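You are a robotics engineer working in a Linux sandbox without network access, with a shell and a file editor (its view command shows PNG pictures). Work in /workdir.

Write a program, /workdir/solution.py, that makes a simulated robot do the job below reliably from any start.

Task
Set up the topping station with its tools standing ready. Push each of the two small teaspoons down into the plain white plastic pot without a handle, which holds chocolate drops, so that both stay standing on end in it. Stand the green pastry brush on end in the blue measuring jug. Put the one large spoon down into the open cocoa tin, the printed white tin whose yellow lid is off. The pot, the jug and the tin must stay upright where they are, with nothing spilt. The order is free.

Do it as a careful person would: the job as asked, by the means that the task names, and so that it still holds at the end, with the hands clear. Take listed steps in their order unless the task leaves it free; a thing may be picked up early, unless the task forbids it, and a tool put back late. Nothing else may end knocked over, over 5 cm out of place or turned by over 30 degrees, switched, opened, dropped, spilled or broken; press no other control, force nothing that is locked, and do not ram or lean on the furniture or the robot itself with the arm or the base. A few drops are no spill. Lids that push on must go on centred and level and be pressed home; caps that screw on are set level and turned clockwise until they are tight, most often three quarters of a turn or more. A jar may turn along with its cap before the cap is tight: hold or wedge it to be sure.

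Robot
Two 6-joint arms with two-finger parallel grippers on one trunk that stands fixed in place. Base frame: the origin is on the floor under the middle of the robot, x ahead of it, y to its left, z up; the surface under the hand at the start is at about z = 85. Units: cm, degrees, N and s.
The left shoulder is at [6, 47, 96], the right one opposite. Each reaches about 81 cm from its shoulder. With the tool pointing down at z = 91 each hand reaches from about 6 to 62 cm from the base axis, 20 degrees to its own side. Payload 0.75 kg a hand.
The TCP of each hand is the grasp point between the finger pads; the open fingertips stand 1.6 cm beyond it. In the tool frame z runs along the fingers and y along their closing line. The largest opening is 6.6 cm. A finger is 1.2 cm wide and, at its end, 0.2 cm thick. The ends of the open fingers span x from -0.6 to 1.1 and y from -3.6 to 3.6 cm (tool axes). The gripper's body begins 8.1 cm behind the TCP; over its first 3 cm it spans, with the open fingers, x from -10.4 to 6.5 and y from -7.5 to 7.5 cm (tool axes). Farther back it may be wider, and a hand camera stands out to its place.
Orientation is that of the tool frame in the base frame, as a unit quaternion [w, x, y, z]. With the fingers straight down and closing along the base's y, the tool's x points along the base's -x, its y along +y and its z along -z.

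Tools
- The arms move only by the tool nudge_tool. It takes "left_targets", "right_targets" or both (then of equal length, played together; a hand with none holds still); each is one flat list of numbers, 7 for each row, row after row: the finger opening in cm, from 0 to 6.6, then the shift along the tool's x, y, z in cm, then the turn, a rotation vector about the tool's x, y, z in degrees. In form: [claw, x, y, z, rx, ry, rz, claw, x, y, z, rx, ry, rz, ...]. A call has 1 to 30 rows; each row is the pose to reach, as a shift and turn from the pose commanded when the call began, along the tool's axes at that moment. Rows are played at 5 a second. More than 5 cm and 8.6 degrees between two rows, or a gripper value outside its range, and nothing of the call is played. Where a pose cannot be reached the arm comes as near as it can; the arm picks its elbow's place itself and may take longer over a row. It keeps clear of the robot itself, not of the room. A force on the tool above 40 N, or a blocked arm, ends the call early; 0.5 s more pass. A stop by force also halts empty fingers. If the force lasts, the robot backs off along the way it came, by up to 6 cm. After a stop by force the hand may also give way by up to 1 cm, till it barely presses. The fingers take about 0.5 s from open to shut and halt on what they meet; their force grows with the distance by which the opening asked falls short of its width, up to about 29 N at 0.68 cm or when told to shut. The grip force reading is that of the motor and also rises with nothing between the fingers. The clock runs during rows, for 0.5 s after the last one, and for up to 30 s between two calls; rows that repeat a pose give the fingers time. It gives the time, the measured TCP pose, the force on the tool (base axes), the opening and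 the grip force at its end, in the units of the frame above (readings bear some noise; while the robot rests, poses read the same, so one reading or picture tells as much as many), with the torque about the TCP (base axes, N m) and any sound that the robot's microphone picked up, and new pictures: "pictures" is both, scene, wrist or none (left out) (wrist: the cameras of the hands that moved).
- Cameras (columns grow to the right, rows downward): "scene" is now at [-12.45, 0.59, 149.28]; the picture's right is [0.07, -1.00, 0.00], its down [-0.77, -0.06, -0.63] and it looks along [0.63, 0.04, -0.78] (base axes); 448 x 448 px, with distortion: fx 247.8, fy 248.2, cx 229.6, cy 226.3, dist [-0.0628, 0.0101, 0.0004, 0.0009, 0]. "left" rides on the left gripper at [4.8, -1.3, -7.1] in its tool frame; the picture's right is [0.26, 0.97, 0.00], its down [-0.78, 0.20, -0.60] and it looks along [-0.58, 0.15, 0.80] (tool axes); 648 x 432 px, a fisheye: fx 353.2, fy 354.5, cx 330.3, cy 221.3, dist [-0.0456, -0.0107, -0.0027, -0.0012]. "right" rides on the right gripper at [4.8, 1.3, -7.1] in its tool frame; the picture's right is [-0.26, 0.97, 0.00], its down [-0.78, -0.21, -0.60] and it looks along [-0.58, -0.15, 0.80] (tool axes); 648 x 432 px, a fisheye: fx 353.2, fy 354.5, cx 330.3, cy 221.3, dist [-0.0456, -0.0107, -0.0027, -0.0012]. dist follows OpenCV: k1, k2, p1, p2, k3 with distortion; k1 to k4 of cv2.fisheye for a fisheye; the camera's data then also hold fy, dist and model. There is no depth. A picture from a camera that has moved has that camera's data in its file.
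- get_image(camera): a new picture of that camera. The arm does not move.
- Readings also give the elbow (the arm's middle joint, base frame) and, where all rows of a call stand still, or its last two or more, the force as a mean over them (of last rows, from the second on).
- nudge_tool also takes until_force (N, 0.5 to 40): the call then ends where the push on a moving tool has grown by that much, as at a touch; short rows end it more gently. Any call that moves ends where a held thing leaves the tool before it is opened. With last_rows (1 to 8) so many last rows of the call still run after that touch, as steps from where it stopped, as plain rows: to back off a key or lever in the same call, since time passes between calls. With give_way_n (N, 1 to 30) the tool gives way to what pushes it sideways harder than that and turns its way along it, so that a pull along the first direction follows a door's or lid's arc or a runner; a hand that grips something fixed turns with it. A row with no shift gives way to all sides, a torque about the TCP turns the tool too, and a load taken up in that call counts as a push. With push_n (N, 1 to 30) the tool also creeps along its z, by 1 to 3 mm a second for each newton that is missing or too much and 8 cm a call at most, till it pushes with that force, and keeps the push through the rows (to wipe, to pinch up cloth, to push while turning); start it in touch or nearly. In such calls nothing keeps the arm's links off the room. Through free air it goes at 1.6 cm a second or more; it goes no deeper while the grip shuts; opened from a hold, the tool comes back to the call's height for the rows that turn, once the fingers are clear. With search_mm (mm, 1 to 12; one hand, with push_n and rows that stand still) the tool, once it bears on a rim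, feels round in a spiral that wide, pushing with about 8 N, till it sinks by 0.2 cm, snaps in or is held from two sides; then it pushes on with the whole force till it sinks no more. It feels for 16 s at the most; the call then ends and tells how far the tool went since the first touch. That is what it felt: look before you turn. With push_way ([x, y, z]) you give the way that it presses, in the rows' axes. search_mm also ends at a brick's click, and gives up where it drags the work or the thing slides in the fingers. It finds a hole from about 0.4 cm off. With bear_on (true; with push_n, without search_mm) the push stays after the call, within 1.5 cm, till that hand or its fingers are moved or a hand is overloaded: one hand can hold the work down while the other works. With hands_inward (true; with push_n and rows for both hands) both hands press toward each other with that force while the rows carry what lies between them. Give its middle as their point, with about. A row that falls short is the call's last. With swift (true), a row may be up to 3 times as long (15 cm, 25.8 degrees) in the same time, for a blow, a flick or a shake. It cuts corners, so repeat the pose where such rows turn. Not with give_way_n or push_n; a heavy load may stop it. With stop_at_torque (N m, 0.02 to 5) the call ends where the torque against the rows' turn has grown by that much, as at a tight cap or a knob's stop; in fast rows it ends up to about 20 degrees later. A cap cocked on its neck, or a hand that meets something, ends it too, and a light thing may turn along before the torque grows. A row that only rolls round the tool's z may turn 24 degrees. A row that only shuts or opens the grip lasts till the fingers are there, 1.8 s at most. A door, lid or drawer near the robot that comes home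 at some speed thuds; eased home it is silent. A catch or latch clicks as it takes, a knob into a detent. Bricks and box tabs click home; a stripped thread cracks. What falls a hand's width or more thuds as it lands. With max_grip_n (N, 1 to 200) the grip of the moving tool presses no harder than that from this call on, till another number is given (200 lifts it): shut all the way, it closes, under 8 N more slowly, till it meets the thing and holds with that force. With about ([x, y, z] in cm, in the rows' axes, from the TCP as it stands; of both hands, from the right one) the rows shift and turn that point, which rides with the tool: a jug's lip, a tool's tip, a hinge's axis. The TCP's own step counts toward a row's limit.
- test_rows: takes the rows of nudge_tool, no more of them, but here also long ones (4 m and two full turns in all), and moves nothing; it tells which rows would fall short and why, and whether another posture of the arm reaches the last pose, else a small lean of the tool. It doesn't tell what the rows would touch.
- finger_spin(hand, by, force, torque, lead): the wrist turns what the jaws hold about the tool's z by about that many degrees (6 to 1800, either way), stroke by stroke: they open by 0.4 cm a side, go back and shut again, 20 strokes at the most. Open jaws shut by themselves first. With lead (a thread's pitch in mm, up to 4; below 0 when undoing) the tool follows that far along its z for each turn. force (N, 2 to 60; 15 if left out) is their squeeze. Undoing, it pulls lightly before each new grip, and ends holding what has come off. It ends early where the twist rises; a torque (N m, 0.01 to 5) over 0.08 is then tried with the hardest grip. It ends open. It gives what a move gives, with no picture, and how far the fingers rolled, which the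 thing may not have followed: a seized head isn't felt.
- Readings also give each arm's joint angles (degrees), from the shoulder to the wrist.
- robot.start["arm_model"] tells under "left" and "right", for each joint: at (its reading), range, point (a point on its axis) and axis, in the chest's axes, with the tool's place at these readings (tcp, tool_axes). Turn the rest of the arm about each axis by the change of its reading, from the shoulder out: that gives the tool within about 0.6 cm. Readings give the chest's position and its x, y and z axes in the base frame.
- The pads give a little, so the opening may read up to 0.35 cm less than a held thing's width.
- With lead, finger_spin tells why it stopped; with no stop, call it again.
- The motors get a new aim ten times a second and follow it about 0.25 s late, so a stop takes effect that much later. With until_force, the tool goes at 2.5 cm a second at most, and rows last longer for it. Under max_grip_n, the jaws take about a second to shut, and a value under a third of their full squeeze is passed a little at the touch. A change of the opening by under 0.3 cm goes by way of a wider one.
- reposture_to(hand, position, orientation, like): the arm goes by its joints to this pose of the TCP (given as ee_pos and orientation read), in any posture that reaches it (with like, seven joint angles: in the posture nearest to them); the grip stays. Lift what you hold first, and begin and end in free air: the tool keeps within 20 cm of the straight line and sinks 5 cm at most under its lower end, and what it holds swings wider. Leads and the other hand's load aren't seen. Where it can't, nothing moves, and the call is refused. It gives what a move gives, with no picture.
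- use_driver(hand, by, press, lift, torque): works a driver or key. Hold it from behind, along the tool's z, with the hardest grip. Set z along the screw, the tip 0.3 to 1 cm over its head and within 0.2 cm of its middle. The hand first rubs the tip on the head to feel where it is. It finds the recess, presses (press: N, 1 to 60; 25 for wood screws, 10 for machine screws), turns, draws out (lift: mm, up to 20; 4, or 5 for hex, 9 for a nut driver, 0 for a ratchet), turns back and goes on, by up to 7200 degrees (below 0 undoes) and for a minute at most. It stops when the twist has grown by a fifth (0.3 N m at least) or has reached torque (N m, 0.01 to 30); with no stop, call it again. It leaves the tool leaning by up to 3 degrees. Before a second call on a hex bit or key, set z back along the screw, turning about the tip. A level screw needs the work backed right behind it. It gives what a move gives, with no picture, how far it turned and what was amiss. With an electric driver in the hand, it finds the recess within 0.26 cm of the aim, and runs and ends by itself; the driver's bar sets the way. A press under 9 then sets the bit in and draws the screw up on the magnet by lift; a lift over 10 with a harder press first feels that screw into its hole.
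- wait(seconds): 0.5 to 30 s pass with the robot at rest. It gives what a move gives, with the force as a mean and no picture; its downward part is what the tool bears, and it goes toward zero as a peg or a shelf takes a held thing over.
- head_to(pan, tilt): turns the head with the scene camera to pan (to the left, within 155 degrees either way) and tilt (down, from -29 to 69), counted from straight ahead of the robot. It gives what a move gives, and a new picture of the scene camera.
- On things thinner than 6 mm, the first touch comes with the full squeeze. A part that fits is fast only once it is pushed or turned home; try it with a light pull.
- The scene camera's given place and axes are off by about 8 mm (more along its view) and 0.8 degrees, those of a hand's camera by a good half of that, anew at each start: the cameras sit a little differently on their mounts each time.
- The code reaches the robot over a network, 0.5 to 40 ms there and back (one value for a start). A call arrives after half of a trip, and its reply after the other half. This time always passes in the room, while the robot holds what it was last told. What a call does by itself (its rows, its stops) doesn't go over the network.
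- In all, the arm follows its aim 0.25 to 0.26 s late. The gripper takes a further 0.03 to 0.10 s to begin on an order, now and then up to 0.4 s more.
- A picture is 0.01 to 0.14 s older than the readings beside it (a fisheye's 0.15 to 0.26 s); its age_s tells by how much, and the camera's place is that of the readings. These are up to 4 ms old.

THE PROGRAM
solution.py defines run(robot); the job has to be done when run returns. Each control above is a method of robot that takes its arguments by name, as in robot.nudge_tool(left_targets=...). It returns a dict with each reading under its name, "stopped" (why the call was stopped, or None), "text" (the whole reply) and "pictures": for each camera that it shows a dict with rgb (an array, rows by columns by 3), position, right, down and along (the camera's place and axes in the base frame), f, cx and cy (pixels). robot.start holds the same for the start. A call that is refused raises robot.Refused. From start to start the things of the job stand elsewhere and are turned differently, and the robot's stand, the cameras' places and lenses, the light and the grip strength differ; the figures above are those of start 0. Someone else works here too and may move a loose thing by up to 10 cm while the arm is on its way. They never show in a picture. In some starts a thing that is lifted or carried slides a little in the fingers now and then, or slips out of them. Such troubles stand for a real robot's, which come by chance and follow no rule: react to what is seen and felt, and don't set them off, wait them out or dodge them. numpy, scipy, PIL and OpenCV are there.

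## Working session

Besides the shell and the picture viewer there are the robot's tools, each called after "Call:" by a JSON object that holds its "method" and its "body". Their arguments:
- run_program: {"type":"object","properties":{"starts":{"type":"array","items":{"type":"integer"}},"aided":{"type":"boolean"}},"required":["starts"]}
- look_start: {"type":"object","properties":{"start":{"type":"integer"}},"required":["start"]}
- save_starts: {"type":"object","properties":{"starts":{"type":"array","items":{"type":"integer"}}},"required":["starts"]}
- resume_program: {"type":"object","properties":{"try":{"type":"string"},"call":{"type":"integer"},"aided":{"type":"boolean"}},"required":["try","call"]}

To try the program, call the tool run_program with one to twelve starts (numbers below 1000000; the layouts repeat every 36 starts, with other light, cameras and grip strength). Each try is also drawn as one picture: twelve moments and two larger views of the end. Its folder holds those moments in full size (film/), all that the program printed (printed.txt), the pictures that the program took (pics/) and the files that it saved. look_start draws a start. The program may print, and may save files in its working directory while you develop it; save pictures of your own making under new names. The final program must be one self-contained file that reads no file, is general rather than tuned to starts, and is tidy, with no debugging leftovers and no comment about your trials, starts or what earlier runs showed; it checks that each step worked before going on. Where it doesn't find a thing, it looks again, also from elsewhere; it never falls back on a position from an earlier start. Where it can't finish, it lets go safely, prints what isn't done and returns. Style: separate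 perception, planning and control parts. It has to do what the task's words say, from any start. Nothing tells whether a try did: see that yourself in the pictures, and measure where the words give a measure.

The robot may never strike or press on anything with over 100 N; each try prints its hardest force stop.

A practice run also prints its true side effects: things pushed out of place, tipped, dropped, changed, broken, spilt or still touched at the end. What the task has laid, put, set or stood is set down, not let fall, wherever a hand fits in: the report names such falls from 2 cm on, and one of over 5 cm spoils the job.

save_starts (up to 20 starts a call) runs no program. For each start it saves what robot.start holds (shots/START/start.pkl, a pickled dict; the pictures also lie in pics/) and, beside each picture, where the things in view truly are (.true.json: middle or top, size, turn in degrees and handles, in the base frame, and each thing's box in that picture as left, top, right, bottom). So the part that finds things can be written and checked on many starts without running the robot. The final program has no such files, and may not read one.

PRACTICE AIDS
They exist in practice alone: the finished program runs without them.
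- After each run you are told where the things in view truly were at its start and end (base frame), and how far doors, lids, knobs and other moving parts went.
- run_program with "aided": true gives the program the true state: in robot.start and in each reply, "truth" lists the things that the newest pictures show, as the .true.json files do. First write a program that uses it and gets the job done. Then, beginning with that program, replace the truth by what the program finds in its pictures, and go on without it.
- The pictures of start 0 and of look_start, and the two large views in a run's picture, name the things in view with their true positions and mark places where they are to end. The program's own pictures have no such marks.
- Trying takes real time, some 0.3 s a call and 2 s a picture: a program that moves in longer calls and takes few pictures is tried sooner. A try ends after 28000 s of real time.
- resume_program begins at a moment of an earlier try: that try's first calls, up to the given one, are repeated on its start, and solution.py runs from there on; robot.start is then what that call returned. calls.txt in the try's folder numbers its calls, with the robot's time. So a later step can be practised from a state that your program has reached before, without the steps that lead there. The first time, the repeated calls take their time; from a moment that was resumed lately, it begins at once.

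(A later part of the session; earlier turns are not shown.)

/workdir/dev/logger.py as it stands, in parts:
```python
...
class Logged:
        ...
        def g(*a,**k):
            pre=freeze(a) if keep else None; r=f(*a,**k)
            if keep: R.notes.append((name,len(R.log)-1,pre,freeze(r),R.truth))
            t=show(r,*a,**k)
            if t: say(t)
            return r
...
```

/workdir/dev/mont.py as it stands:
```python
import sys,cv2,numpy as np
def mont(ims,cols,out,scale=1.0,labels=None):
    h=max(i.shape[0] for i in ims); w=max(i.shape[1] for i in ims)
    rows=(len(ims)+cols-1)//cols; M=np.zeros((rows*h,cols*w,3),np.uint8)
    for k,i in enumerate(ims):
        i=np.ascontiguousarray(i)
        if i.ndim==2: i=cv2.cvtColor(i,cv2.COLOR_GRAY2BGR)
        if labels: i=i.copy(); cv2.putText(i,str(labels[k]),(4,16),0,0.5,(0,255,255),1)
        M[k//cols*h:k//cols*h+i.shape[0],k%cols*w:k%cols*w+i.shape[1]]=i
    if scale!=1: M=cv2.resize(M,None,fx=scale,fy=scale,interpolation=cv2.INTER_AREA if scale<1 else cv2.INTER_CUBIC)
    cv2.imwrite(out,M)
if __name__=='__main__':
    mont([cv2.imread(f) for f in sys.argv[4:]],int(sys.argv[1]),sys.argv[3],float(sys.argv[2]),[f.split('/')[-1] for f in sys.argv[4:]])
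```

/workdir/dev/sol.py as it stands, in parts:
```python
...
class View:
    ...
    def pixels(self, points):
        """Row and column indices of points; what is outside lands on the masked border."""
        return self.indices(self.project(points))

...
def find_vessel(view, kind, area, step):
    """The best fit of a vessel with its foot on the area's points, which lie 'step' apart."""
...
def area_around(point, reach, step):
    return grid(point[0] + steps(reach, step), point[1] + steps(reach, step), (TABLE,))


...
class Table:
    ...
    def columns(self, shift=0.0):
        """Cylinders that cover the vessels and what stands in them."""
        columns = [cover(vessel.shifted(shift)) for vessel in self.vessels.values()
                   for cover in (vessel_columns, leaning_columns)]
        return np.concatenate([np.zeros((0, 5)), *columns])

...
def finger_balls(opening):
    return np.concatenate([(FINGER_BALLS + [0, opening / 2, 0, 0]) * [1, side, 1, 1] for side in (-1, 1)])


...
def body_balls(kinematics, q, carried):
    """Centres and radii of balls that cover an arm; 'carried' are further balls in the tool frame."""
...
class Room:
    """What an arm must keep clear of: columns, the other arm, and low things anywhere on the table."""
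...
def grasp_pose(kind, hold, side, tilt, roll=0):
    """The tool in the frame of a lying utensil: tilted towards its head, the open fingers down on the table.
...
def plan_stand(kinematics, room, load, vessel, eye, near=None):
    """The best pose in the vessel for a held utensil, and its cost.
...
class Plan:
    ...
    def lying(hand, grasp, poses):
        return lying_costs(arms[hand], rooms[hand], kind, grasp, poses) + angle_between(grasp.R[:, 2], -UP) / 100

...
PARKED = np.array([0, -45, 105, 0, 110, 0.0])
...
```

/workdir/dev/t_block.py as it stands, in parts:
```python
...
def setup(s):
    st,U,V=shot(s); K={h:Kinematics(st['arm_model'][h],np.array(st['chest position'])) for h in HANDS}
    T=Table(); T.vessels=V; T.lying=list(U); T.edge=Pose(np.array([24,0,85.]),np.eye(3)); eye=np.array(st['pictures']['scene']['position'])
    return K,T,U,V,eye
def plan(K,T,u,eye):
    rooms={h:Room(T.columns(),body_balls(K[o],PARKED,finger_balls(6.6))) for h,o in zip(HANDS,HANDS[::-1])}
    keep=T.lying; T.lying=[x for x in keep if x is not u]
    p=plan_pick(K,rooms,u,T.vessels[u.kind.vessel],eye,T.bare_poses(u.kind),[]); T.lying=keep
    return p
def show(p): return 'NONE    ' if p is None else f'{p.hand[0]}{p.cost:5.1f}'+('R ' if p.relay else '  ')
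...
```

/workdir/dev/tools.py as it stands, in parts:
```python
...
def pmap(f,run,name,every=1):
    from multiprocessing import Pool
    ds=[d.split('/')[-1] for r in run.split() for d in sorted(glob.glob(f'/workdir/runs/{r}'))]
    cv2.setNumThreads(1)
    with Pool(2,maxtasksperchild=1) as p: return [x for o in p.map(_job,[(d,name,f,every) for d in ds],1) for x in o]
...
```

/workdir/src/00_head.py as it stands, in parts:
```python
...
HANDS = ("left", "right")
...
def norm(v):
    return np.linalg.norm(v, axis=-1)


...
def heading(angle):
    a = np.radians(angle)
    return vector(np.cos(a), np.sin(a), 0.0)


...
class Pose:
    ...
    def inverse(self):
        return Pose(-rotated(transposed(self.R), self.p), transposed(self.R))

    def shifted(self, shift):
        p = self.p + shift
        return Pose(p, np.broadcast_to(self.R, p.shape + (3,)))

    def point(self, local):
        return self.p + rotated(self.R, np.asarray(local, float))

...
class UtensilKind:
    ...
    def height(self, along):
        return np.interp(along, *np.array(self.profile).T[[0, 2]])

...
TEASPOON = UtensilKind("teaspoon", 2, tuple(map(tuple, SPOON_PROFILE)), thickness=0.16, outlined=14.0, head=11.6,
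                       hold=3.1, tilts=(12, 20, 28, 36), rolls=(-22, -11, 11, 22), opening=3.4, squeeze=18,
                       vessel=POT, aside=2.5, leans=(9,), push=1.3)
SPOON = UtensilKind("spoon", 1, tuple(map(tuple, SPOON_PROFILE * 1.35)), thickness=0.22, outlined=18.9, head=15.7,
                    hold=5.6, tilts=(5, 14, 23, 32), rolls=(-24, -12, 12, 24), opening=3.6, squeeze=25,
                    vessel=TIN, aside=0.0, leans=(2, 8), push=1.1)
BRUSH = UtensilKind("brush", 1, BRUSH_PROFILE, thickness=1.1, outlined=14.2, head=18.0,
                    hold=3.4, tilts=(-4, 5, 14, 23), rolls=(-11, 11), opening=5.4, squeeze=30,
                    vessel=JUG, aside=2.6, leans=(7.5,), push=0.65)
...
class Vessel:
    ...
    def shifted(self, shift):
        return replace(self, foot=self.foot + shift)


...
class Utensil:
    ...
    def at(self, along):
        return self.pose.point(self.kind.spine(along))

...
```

View /workdir/dev/m.png

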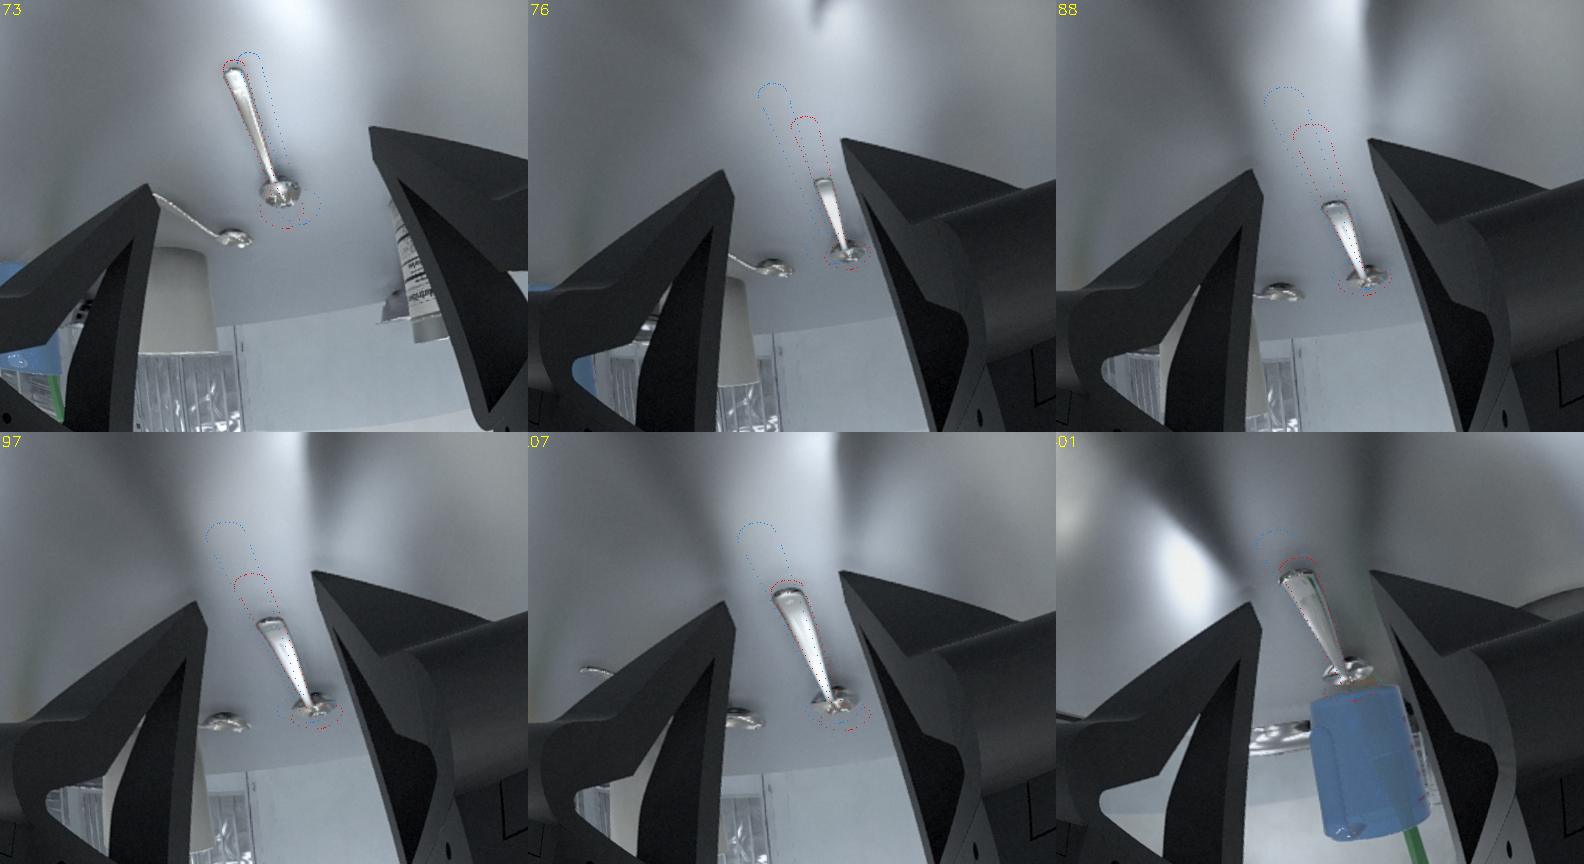

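```bash
cd /workdir/dev; export OMP_NUM_THREADS=1; cat > t_ord2.py <<'EOF'
from t_block import *
def rooms_of(K,T): return {h:Room(T.columns(),body_balls(K[o],PARKED,finger_balls(6.6))) for h,o in zip(HANDS,HANDS[::-1])}
def stand(K,T,k,eye):
    R=rooms_of(K,T); r=[plan_stand(K[h],R[h],Utensil(k,grasp_pose(k,k.hold,sd,t).inverse()),T.vessels[k.vessel],eye) for h in HANDS for sd in (1,-1) for t in k.tilts]
    return min(r,key=lambda x:x[1])
def one(s):
    K,T,U,V,eye=setup(s); out=f'{s:2d}'
    for order in ((BRUSH,SPOON,TEASPOON,TEASPOON),(TEASPOON,TEASPOON,BRUSH,SPOON)):
        for v in V.values(): v.holds=()
        T.lying=list(U); out+=' ||'
        for k in order:
            us=[u for u in T.lying if u.kind is k]
            if not us: out+='   ?'; continue
            u=us[0]; p=plan(K,T,u,eye); T.lying.remove(u)
            pose,c=stand(K,T,k,eye); V[k.vessel].holds+=(Utensil(k,pose).shifted(-V[k.vessel].foot),)
            out+=f' {k.name[0]} {show(p)}({c:4.1f})'
    return out
if __name__=='__main__':
    with Pool(2) as p:
        for o in p.imap(one,list(map(int,sys.argv[1:])) or range(36)): print(o,flush=True)
EOF
time timeout 570 python t_ord2.py
```

```text
 0 || b r  0.1  ( 0.0) s l  0.1  ( 0.0) t r  4.2  ( 4.0) t r  7.6  ( 7.3) || t r  4.2  ( 4.0) t r  4.4  ( 4.1) b r  0.1  ( 0.0) s l  0.1  ( 0.0)
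 1 || b r  0.1  ( 0.0) s l  0.1  ( 0.0) t r  8.7R ( 3.4) t r  3.7  ( 3.3) || t l  6.9R ( 2.1) t r  2.1  ( 1.9) b r  0.1  ( 0.0) s l  0.1  ( 0.0)
 2 || b r  0.4  ( 0.2) s l  0.2  ( 0.0) t l 12.0R ( 3.8) t r  8.9R ( 4.0) || t l  9.5R ( 3.3) t r  7.4R ( 2.4) b r  0.4  ( 0.2) s l  0.2  ( 0.0)
 3 || b r  2.5  ( 0.0) s l  0.3  ( 0.0) t r  8.6R ( 4.2) t r 10.7R ( 5.9) || t r  7.7  ( 3.9) t r 11.7R ( 7.2) b r  2.5  ( 0.0) s l  0.3  ( 0.0)
 4 || b r  3.7  ( 0.0) s l  0.1  ( 0.0) t l 10.2R ( 3.4) t l  3.5  ( 3.1) || t l  9.0R ( 2.5) t l  3.1  ( 2.8) b r  3.7  ( 0.0) s l  0.1  ( 0.0)
 5 || b r  1.5  ( 0.1) s l  0.1  ( 0.0) t l  7.0  ( 3.9) t l  4.5  ( 4.2) || t l  6.4  ( 3.3) t l  5.3  ( 5.0) b r  1.5  ( 0.1) s l  0.1  ( 0.0)
 6 || b r  0.1  ( 0.0) s l  0.1  ( 0.0) t r  9.8R ( 4.9) t l 11.8R ( 7.1) || t r  8.8R ( 4.2) t l  7.4  ( 6.6) b r  0.1  ( 0.0) s l  0.1  ( 0.0)
 7 || b r  0.9  ( 0.8) s l  1.9  ( 0.2) t r  1.8  ( 1.1) t r  4.4  ( 1.1) || t r  1.4  ( 1.0) t r  4.2  ( 0.9) b r  0.9  ( 0.8) s l  1.9  ( 0.2)
 8 || b r  1.0  ( 0.8) s l  0.1  ( 0.0) t l  8.9  ( 3.8) t l  3.5  ( 3.1) || t l  4.5  ( 3.2) t l  3.9  ( 3.7) b r  1.0  ( 0.8) s l  0.1  ( 0.0)
 9 || b r  0.9  ( 0.8) s l  0.1  ( 0.0) t r  4.6  ( 3.8) t l  3.2  ( 2.8) || t r  4.6  ( 3.1) t l  3.4  ( 3.1) b r  0.9  ( 0.8) s l  0.1  ( 0.0)
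10 || b r  1.0  ( 0.8) s l  1.8  ( 0.0) t r  8.8R ( 4.1) t r  5.0  ( 4.7) || t r  8.3R ( 3.6) t r  5.3  ( 5.0) b r  1.0  ( 0.8) s l  1.8  ( 0.0)
11 || b r  5.7R ( 0.8) s l  0.4  ( 0.0) t l  2.2  ( 1.8) t l  3.3  ( 2.8) || t l  1.4  ( 1.1) t l  2.9  ( 1.2) b l  5.2R ( 0.8) s l  0.4  ( 0.0)
12 || b r  0.9  ( 0.8) s l  4.2R ( 0.0) t r  7.5R ( 2.7) t l  4.4  ( 2.5) || t r  7.5R ( 2.7) t l  4.4  ( 2.2) b r  0.9  ( 0.8) s l  4.2R ( 0.0)
13 || b r  0.9  ( 0.8) s r  1.5  ( 0.9) t r  5.9R ( 1.2) t r  1.6  ( 1.2) || t r  5.7R ( 1.0) t r  1.6  ( 1.2) b r  0.9  ( 0.8) s r  2.9  ( 2.0)
14 || b r  0.8  ( 0.0) s l  4.2R ( 0.0) t l 11.0R ( 2.8) t l  3.4  ( 3.0) || t l  2.5  ( 1.7) t l  3.2  ( 2.6) b r  0.8  ( 0.0) s l  4.2R ( 0.0)
15 || b r  1.0  ( 0.8) s l  0.1  ( 0.0) t r  8.7R ( 3.2) t r  7.6  ( 4.3) || t r  8.8R ( 3.2) t r  6.9  ( 3.7) b r  1.0  ( 0.8) s l  0.1  ( 0.0)
16 || b r  0.9  ( 0.8) s l  0.1  ( 0.0) t r  3.7  ( 3.4) t r  8.6R ( 3.6) || t r  3.7  ( 2.2) t r  8.4R ( 3.4) b r  0.9  ( 0.8) s l  0.1  ( 0.0)
17 || b r  0.1  ( 0.0) s l  0.1  ( 0.0) t r  4.1  ( 3.8) t r  3.7  ( 3.4) || t r  3.5  ( 3.2) t r  3.8  ( 3.5) b r  0.1  ( 0.0) s l  0.1  ( 0.0)
18 || b r  0.1  ( 0.0) s l  0.3  ( 0.0) t l  7.8R ( 2.9) t l  4.3  ( 4.1) || t l  4.6  ( 2.3) t l  2.6  ( 2.3) b r  0.1  ( 0.0) s l  0.3  ( 0.0)
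19 || b r  0.1  ( 0.0) s r  1.2  ( 0.3) t r  1.7  ( 1.5) t r  5.6R ( 1.2) || t r  1.7  ( 1.4) t r  6.0R ( 1.6) b r  0.1  ( 0.0) s r  1.2  ( 0.3)
20 || b r  0.1  ( 0.0) s l  0.2  ( 0.0) t r  7.7  ( 3.2) t r  3.6  ( 3.2) || t r  4.5  ( 3.2) t r  3.4  ( 3.1) b r  0.1  ( 0.0) s l  0.2  ( 0.0)
21 || b r  0.1  ( 0.0) s l  0.1  ( 0.0) t r  2.5  ( 1.7) t l  5.6  ( 2.7) || t r  2.1  ( 1.2) t r  5.7R ( 1.3) b r  0.2  ( 0.0) s l  0.1  ( 0.0)
22 || b r  4.6R ( 0.0) s l  0.2  ( 0.0) t r  6.4R ( 1.4) t r  6.3R ( 1.7) || t r  6.3R ( 1.4) t r  6.3R ( 1.7) b r  4.5R ( 0.0) s l  0.2  ( 0.0)
23 || b r  0.6  ( 0.0) s l  0.1  ( 0.0) t r  7.7R ( 2.5) t l  7.9R ( 3.5) || t r  7.3R ( 2.1) t l  6.2R ( 1.9) b r  0.6  ( 0.0) s l  0.1  ( 0.0)
24 || b r  0.8  ( 0.6) s l  0.2  ( 0.0) t r  1.5  ( 1.1) t r  5.6R ( 1.2) || t r  1.5  ( 1.1) t r  5.6R ( 1.2) b r  0.8  ( 0.6) s l  0.2  ( 0.0)
25 || b r  0.9  ( 0.8) s l  0.1  ( 0.0) t l  7.6  ( 5.8) t l  9.9  ( 9.7) || t l  5.4  ( 3.6) t l  4.2  ( 4.0) b r  0.9  ( 0.8) s l  0.1  ( 0.0)
26 || b r  0.3  ( 0.2) s l  2.3  ( 1.4) t r  2.6  ( 2.3) t r  3.7  ( 3.3) || t r  2.5  ( 2.3) t r  3.4  ( 2.6) b r  0.3  ( 0.2) s l  2.3  ( 1.4)
27 || b r  0.1  ( 0.0) s l  0.2  ( 0.0) t l  2.9  ( 2.6) t l  3.1  ( 2.7) || t l  2.3  ( 2.1) t l  2.2  ( 2.0) b r  0.1  ( 0.0) s l  0.2  ( 0.0)
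28 || b r  0.9  ( 0.8) s l  4.2R ( 0.0) t r 10.5R ( 6.1) t NONE    ( inf) || t r  8.7R ( 4.3) t l  9.9R ( 5.1) b r  0.9  ( 0.8) s l  4.2R ( 0.0)
29 || b r  0.8  ( 0.8) s l  2.4  ( 1.7) t r  6.1  ( 3.7) t r  5.0  ( 4.1) || t r  3.5  ( 3.2) t r  4.3  ( 3.2) b r  0.8  ( 0.8) s l  2.4  ( 1.7)
30 || b r  0.9  ( 0.8) s l  0.2  ( 0.0) t r  3.8  ( 3.5) t l  8.8R ( 3.6) || t r  3.8  ( 3.5) t l  8.6R ( 3.6) b r  1.2  ( 0.8) s l  0.2  ( 0.0)
31 || b r  0.1  ( 0.0) s l  0.1  ( 0.0) t r 10.1R ( 2.2) t r  5.2  ( 3.2) || t r  8.9R ( 1.6) t r  3.4  ( 2.5) b r  0.1  ( 0.0) s l  0.1  ( 0.0)
32 || b r  0.3  ( 0.1) s l  0.1  ( 0.0) t r  2.7  ( 2.3) t r  3.6  ( 3.4) || t r  2.6  ( 2.3) t r  2.7  ( 2.4) b r  0.3  ( 0.1) s l  0.1  ( 0.0)
33 || b r  0.1  ( 0.0) s l  0.2  ( 0.1) t r  7.3R ( 2.9) t r  3.4  ( 3.1) || t r  7.0R ( 2.6) t r  3.1  ( 2.8) b r  0.1  ( 0.0) s l  0.2  ( 0.1)
34 || b r  0.9  ( 0.8) s l  0.2  ( 0.0) t l  4.0  ( 3.8) t l  7.3  ( 4.9) || t l  3.8  ( 3.6) t l  8.8  ( 5.0) b r  0.9  ( 0.8) s l  0.2  ( 0.0)
35 || b r  0.7  ( 0.6) s l  0.1  ( 0.0) t r  2.9  ( 2.0) t l  3.1  ( 2.7) || t r  2.9  ( 1.8) t l  1.8  ( 1.6) b r  0.7  ( 0.6) s l  0.1  ( 0.0)
real	3m6.054s
user	5m33.814s
sys	0m14.841s
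```

```bash
cd /workdir/dev; export OMP_NUM_THREADS=1; cat t_held.py; cat > t_far.py <<'EOF'
from tools import *
def f(tag,a,r,T):
    (c,cb),(fv,fb),g,cl=a; kind=g.kind
    if fv.fisheye or r[1][0]<0.23: return None
    v=[t for t in T or () if t['name'].endswith(kind.vessel.name)]; u=[t for t in T or () if t['name'].split()[-1]==kind.name and t['centre'][2]>98]
    if not u: return None
    u=max(u,key=lambda t:t['centre'][2]); s=r[0]
    m=s.pose.point([kind.length/2,0,0.5*kind.height(kind.head)+0.15+0.13*(kind is BRUSH)])
    # vessel as the scene view shows it
    if not v: return None
    foot=np.array([*v[0]['centre'][:2],85])-(1.5*heading(v[0]['yaw']) if kind is BRUSH else 0)
    ves=find_vessel(fb,kind.vessel,area_around(foot,3,1.0),1.0)
    err=(m-ves.foot)-(np.array(u['centre'])-foot)
    vis=fv.free[fv.pixels(s.at(np.linspace(kind.hold+1.5,kind.length,12)))]
    return (tag,kind.name,r[1][0],r[1][1],''.join(map(str,vis)),err,norm(err[:2]))
if __name__=='__main__':
    R=pmap(f,'017* 019* 020*','fit_held')
    for x in sorted(R,key=lambda x:(x[1],x[3])):
        if x[1]!='brush' and (x[3]<0.42 or x[6]>1): print('%-18s %-8s %.2f %.2f %s %s %.1f'%x)
    for k in ('teaspoon','spoon','brush'):
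        e=np.array([x[6] for x in R if x[1]==k and x[3]>0.23]); print(k,len(e),sum(x[1]==k for x in R),np.percentile(e,[50,90,100]))
EOF
time timeout 570 python t_far.py
```

```text
from tools import *
from multiprocessing import Pool
import sol
def rel(T,kind):
    v=[t for t in T if t['name'].endswith(kind.vessel.name)]; u=[t for t in T if t['name'].split()[-1]==kind.name and t['centre'][2]>100]
    if not(v and u): return None,None
    u=max(u,key=lambda t:t['centre'][2]); foot=np.array([*v[0]['centre'][:2],85])-(1.5*heading(v[0]['yaw']) if kind is BRUSH else 0)
    return np.array(u['centre'])-foot,u
def mid(u): k=u.kind; return u.pose.point([k.length/2,0,0.5*k.height(k.head)+0.15+0.13*(k is BRUSH)])
def job(d):
    L=pickle.load(open(f'/workdir/runs/{d}/log.pkl','rb')); out=[]; ves=None; first=False
    for n,i,a,r,T in L['notes']:
        if n=='align_view': ves=thaw(a[1]); first=True
        if n!='fit_held': continue
        c,f,g,cl=thaw(a); t,tu=rel(T,g.kind)
        if t is None: continue
        steady(c[0],c[1],ves.mouth)
        if f[0].fisheye:
            p=f[0].pose; steady(f[0],f[1],ves.mouth); f[0].pose=p
        else: steady(f[0],f[1],ves.mouth)
        s,sc=sol.fit_held(c,f,g,cl)
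        ray=unit((s.middle-c[0].pose.p)*[1,1,0]); A=np.array([ray,np.cross(UP,ray),UP])
        cross=90-abs(90-angle_between(s.middle-c[0].pose.p,s.middle-f[0].pose.p))
        dirn=heading(tu['yaw'])*abs(np.cos(np.radians(tu['tilt'])))
        out.append(dict(tag=f'{d[:3]}_{d[9:]}:{i}',kind=g.kind.name[0],first=first,eg=A@(mid(g)-ves.foot-t),es=A@(mid(s)-ves.foot-t),sc=sc,cross=cross,fish=f[0].fisheye,
            tg=angle_between(g.pose.R[:,2],UP)-tu['tilt'],ts=angle_between(s.pose.R[:,2],UP)-tu['tilt'],sway=c[0].centre-c[1].centre,fsway=f[0].centre-f[1].centre)); first=False
    return out
if __name__=='__main__':
    ds=[d.split('/')[-1] for r in sys.argv[1:] for d in sorted(glob.glob(f'/workdir/runs/{r}/'.rstrip('/')))]
    cv2.setNumThreads(1); np.set_printoptions(precision=1)
    with Pool(2,maxtasksperchild=1) as p: R=[x for o in p.map(job,ds,1) for x in o]
    pickle.dump(R,open('held.pkl','wb'))
    ok=[r for r in R if min(r['sc'])>=SURE_HELD]
    for r in ok:
        if norm(r['es'])>1.2 or abs(r['ts'])>4: print(r['tag'],r['kind'],'F'*r['fish'],f"x{r['cross']:.0f}",np.round(r['sc'],2).tolist(),'guess',r['eg'],'fit',r['es'],f"tilt {r['tg']:.0f} {r['ts']:.0f}",r['sway'])
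    for k in 'tsb':
        o=[r for r in ok if r['kind']==k]; E=np.array([r['es'] for r in o]); G=np.array([r['eg'] for r in R if r['first'] and r['kind']==k])
        print(k,len(o),'of',sum(r['kind']==k for r in R),'mean',E.mean(0),'rms',np.sqrt((E**2).mean(0)).round(2).tolist(),'tilt rms %.1f'%np.sqrt(np.mean([r['ts']**2 for r in o])),'| first guess median abs',np.median(abs(G),0),'90%',np.percentile(abs(G),90,0))
    print('sway',np.percentile([norm(r['sway']) for r in R],[50,90,100]),'scene',np.percentile([norm(r['fsway']) for r in R if not r['fish']],[50,90,100]))
020_start29:122    spoon    0.54 0.17 001111111111 [ 0.73 -0.68 -0.63] 1.0
019_start80:100    spoon    0.69 0.33 011111111111 [-0.01  0.06 -0.08] 0.1
020_start26:96     spoon    0.63 0.34 111111111111 [-0.04 -0.29  0.  ] 0.3
019_start88:114    spoon    0.74 0.37 001111111111 [ 0.26 -0.94 -0.31] 1.0
019_start105:340   spoon    0.51 0.38 011111111111 [-1.17  0.78  0.14] 1.4
017_start50:88     spoon    0.34 0.38 011111111111 [ 0.5   0.76 -0.88] 0.9
017_start50:92     spoon    0.33 0.39 011111111111 [ 0.52  0.82 -0.53] 1.0
020_start25:131    spoon    0.52 0.40 111111111111 [ 0.1   0.38 -0.42] 0.4
019_start82:88     spoon    0.48 0.40 000001111111 [ 0.66 -0.73 -0.06] 1.0
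017_start40:109    spoon    0.49 0.41 011111111111 [-0.83  0.12 -0.21] 0.8
019_start95:106    spoon    0.67 0.41 011111111111 [-0.07 -0.12 -0.58] 0.1
020_start26:93     spoon    0.61 0.42 111111111111 [ 0.07  0.16 -0.11] 0.2
019_start73:114    spoon    0.66 0.59 111111111111 [-0.89 -0.51 -0.19] 1.0
020_start29:326    teaspoon 0.58 -0.00 000000000111 [ 1.27 -1.44 -0.48] 1.9
017_start103:346   teaspoon 0.37 0.00 000000000000 [-0.08  0.12  0.02] 0.1
019_start78:240    teaspoon 0.53 0.00 000000000000 [-0.21  0.51 -1.38] 0.5
019_start90:309    teaspoon 0.44 0.00 000000000000 [ 0.16  0.34 -1.24] 0.4
019_start90:318    teaspoon 0.74 0.00 000000000000 [-0.9  -0.53  0.01] 1.0
019_start90:318    teaspoon 0.56 0.00 000000000000 [-1.52 -0.53 -0.52] 1.6
020_start19:240    teaspoon 0.59 0.00 000000000000 [-0.99  0.5  -0.53] 1.1
020_start19:318    teaspoon 0.51 0.00 000000000000 [ 0.76  0.09 -0.41] 0.8
020_start19:310    teaspoon 0.65 0.00 000000000001 [-0.34  0.64  0.06] 0.7
017_start50:215    teaspoon 0.57 0.01 000000000000 [0.35 1.19 0.09] 1.2
019_start82:178    teaspoon 0.62 0.02 000000000000 [-0.36  0.27 -0.09] 0.4
017_start50:147    teaspoon 0.68 0.02 000000000000 [0.7  2.08 0.04] 2.2
019_start78:181    teaspoon 0.62 0.03 000000000000 [-0.4   0.56 -0.44] 0.7
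017_start74:204    teaspoon 0.37 0.03 000000000111 [ 0.49  1.15 -1.91] 1.3
017_start74:306    teaspoon 0.49 0.03 000000000000 [ 0.   -0.91 -0.51] 0.9
017_start74:306    teaspoon 0.45 0.04 000000000000 [-0.09 -0.92 -0.8 ] 0.9
019_start95:301    teaspoon 0.45 0.05 000000000001 [-1.02  3.67  2.04] 3.8
020_start29:265    teaspoon 0.48 0.05 000000000111 [ 0.16 -0.59  0.07] 0.6
019_start90:206    teaspoon 0.81 0.06 000000011111 [-2.4  -0.11  0.04] 2.4
017_start103:275   teaspoon 0.68 0.06 000000000111 [0.06 1.09 0.1 ] 1.1
017_start40:165    teaspoon 0.43 0.06 000000000001 [ 0.16 -0.06 -0.42] 0.2
019_start90:206    teaspoon 0.72 0.07 000000001111 [-0.85  0.34  0.15] 0.9
020_start19:421    teaspoon 0.46 0.07 000000001111 [-0.85 -0.98 -0.39] 1.3
019_start80:349    teaspoon 0.43 0.08 000000000011 [-0.76 -2.13  0.11] 2.3
019_start80:156    teaspoon 0.41 0.08 000000000001 [ 0.69  1.35 -0.81] 1.5
020_start17:150    teaspoon 0.54 0.11 000000000111 [-0.51 -0.06 -0.7 ] 0.5
019_start73:170    teaspoon 0.36 0.12 000000011111 [-0.27 -1.19 -1.23] 1.2
017_start40:279    teaspoon 0.67 0.14 000000000111 [-0.06 -0.13 -0.55] 0.1
019_start90:197    teaspoon 0.38 0.16 000000011111 [-1.45 -0.18 -0.02] 1.5
019_start80:213    teaspoon 0.44 0.17 000000001111 [ 1.09  1.35 -1.14] 1.7
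020_start25:194    teaspoon 0.61 0.17 001111111111 [-0.14 -0.87  0.11] 0.9
019_start105:171   teaspoon 0.52 0.26 000000011111 [-0.03 -0.42 -0.07] 0.4
019_start73:272    teaspoon 0.39 0.26 000000111111 [-0.74  0.33 -0.33] 0.8
017_start103:220   teaspoon 0.53 0.27 000000011111 [ 0.17 -0.41 -0.21] 0.4
020_start20:210    teaspoon 0.50 0.31 000000111111 [ 0.26 -0.22 -0.  ] 0.3
019_start102:197   teaspoon 0.48 0.32 111111111111 [-0.01  0.73 -0.28] 0.7
019_start105:168   teaspoon 0.58 0.32 000000011111 [-0.27 -0.19  0.36] 0.3
020_start20:213    teaspoon 0.60 0.35 000000111111 [ 0.23 -0.34 -0.13] 0.4
019_start84:288    teaspoon 0.56 0.36 000111111111 [-0.42 -0.13  0.06] 0.4
019_start88:171    teaspoon 0.65 0.36 000111111111 [-0.94  0.16 -0.1 ] 1.0
019_start88:176    teaspoon 0.65 0.37 000111111111 [-0.43 -0.12 -0.26] 0.4
019_start105:225   teaspoon 0.48 0.37 000111111111 [ 0.17  0.36 -0.59] 0.4
019_start95:201    teaspoon 0.45 0.38 000001111111 [-0.08  0.59 -0.37] 0.6
019_start88:274    teaspoon 0.69 0.39 000111111111 [-0.41 -0.18 -0.17] 0.4
019_start84:234    teaspoon 0.47 0.41 111111111111 [ 0.09 -0.28 -0.38] 0.3
020_start26:207    teaspoon 0.56 0.41 000011111111 [ 0.15  0.51 -0.17] 0.5
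teaspoon 24 55 [0.47 0.9  0.99]
spoon 38 39 [0.54 0.97 1.41]
brush 31 32 [1.06 2.29 3.13]
real	0m32.953s
user	0m58.275s
sys	0m5.292s
```

```bash
cd /workdir; ls; ls dev src; wc -l src/*.py
```

```text
dev
pics
runs
shots
solution.py
src
start0
dev:
base.py
build.sh
e1.py
e2.py
e3.py
e4.py
e5.py
e6.py
e7.py
ed.py
held.pkl
logger.py
m.png
mont.py
o1.txt
o2.txt
only_brush.py
overlay.py
sheet0.png
sheet1.png
sheet2.png
sheet3.png
sol.py
sol_old.py
solution_013.py
solution_019_clean.py
survey.py
survey.txt
t1.py
t2.py
t3.py
t4.py
t5.py
t6.py
t7.py
t8.py
t9.py
t_E.py
t_bare.py
t_block.py
t_creep.py
t_dbg.py
t_end.py
t_far.py
t_held.py
t_inhand.py
t_log.py
t_ord2.py
t_order.py
t_plan.py
t_rand.py
t_scene.py
tools.py
view.py
x.py

src:
00_head.py
10_view.py
11_flat.py
12_vessel.py
13_held.py
14_table.py
20_arm.py
21_plan.py
30_control.py
40_job.py
  242 src/00_head.py
  259 src/10_view.py
  107 src/11_flat.py
  125 src/12_vessel.py
  135 src/13_held.py
  155 src/14_table.py
  173 src/20_arm.py
  185 src/21_plan.py
  231 src/30_control.py
  490 src/40_job.py
 2102 total
```

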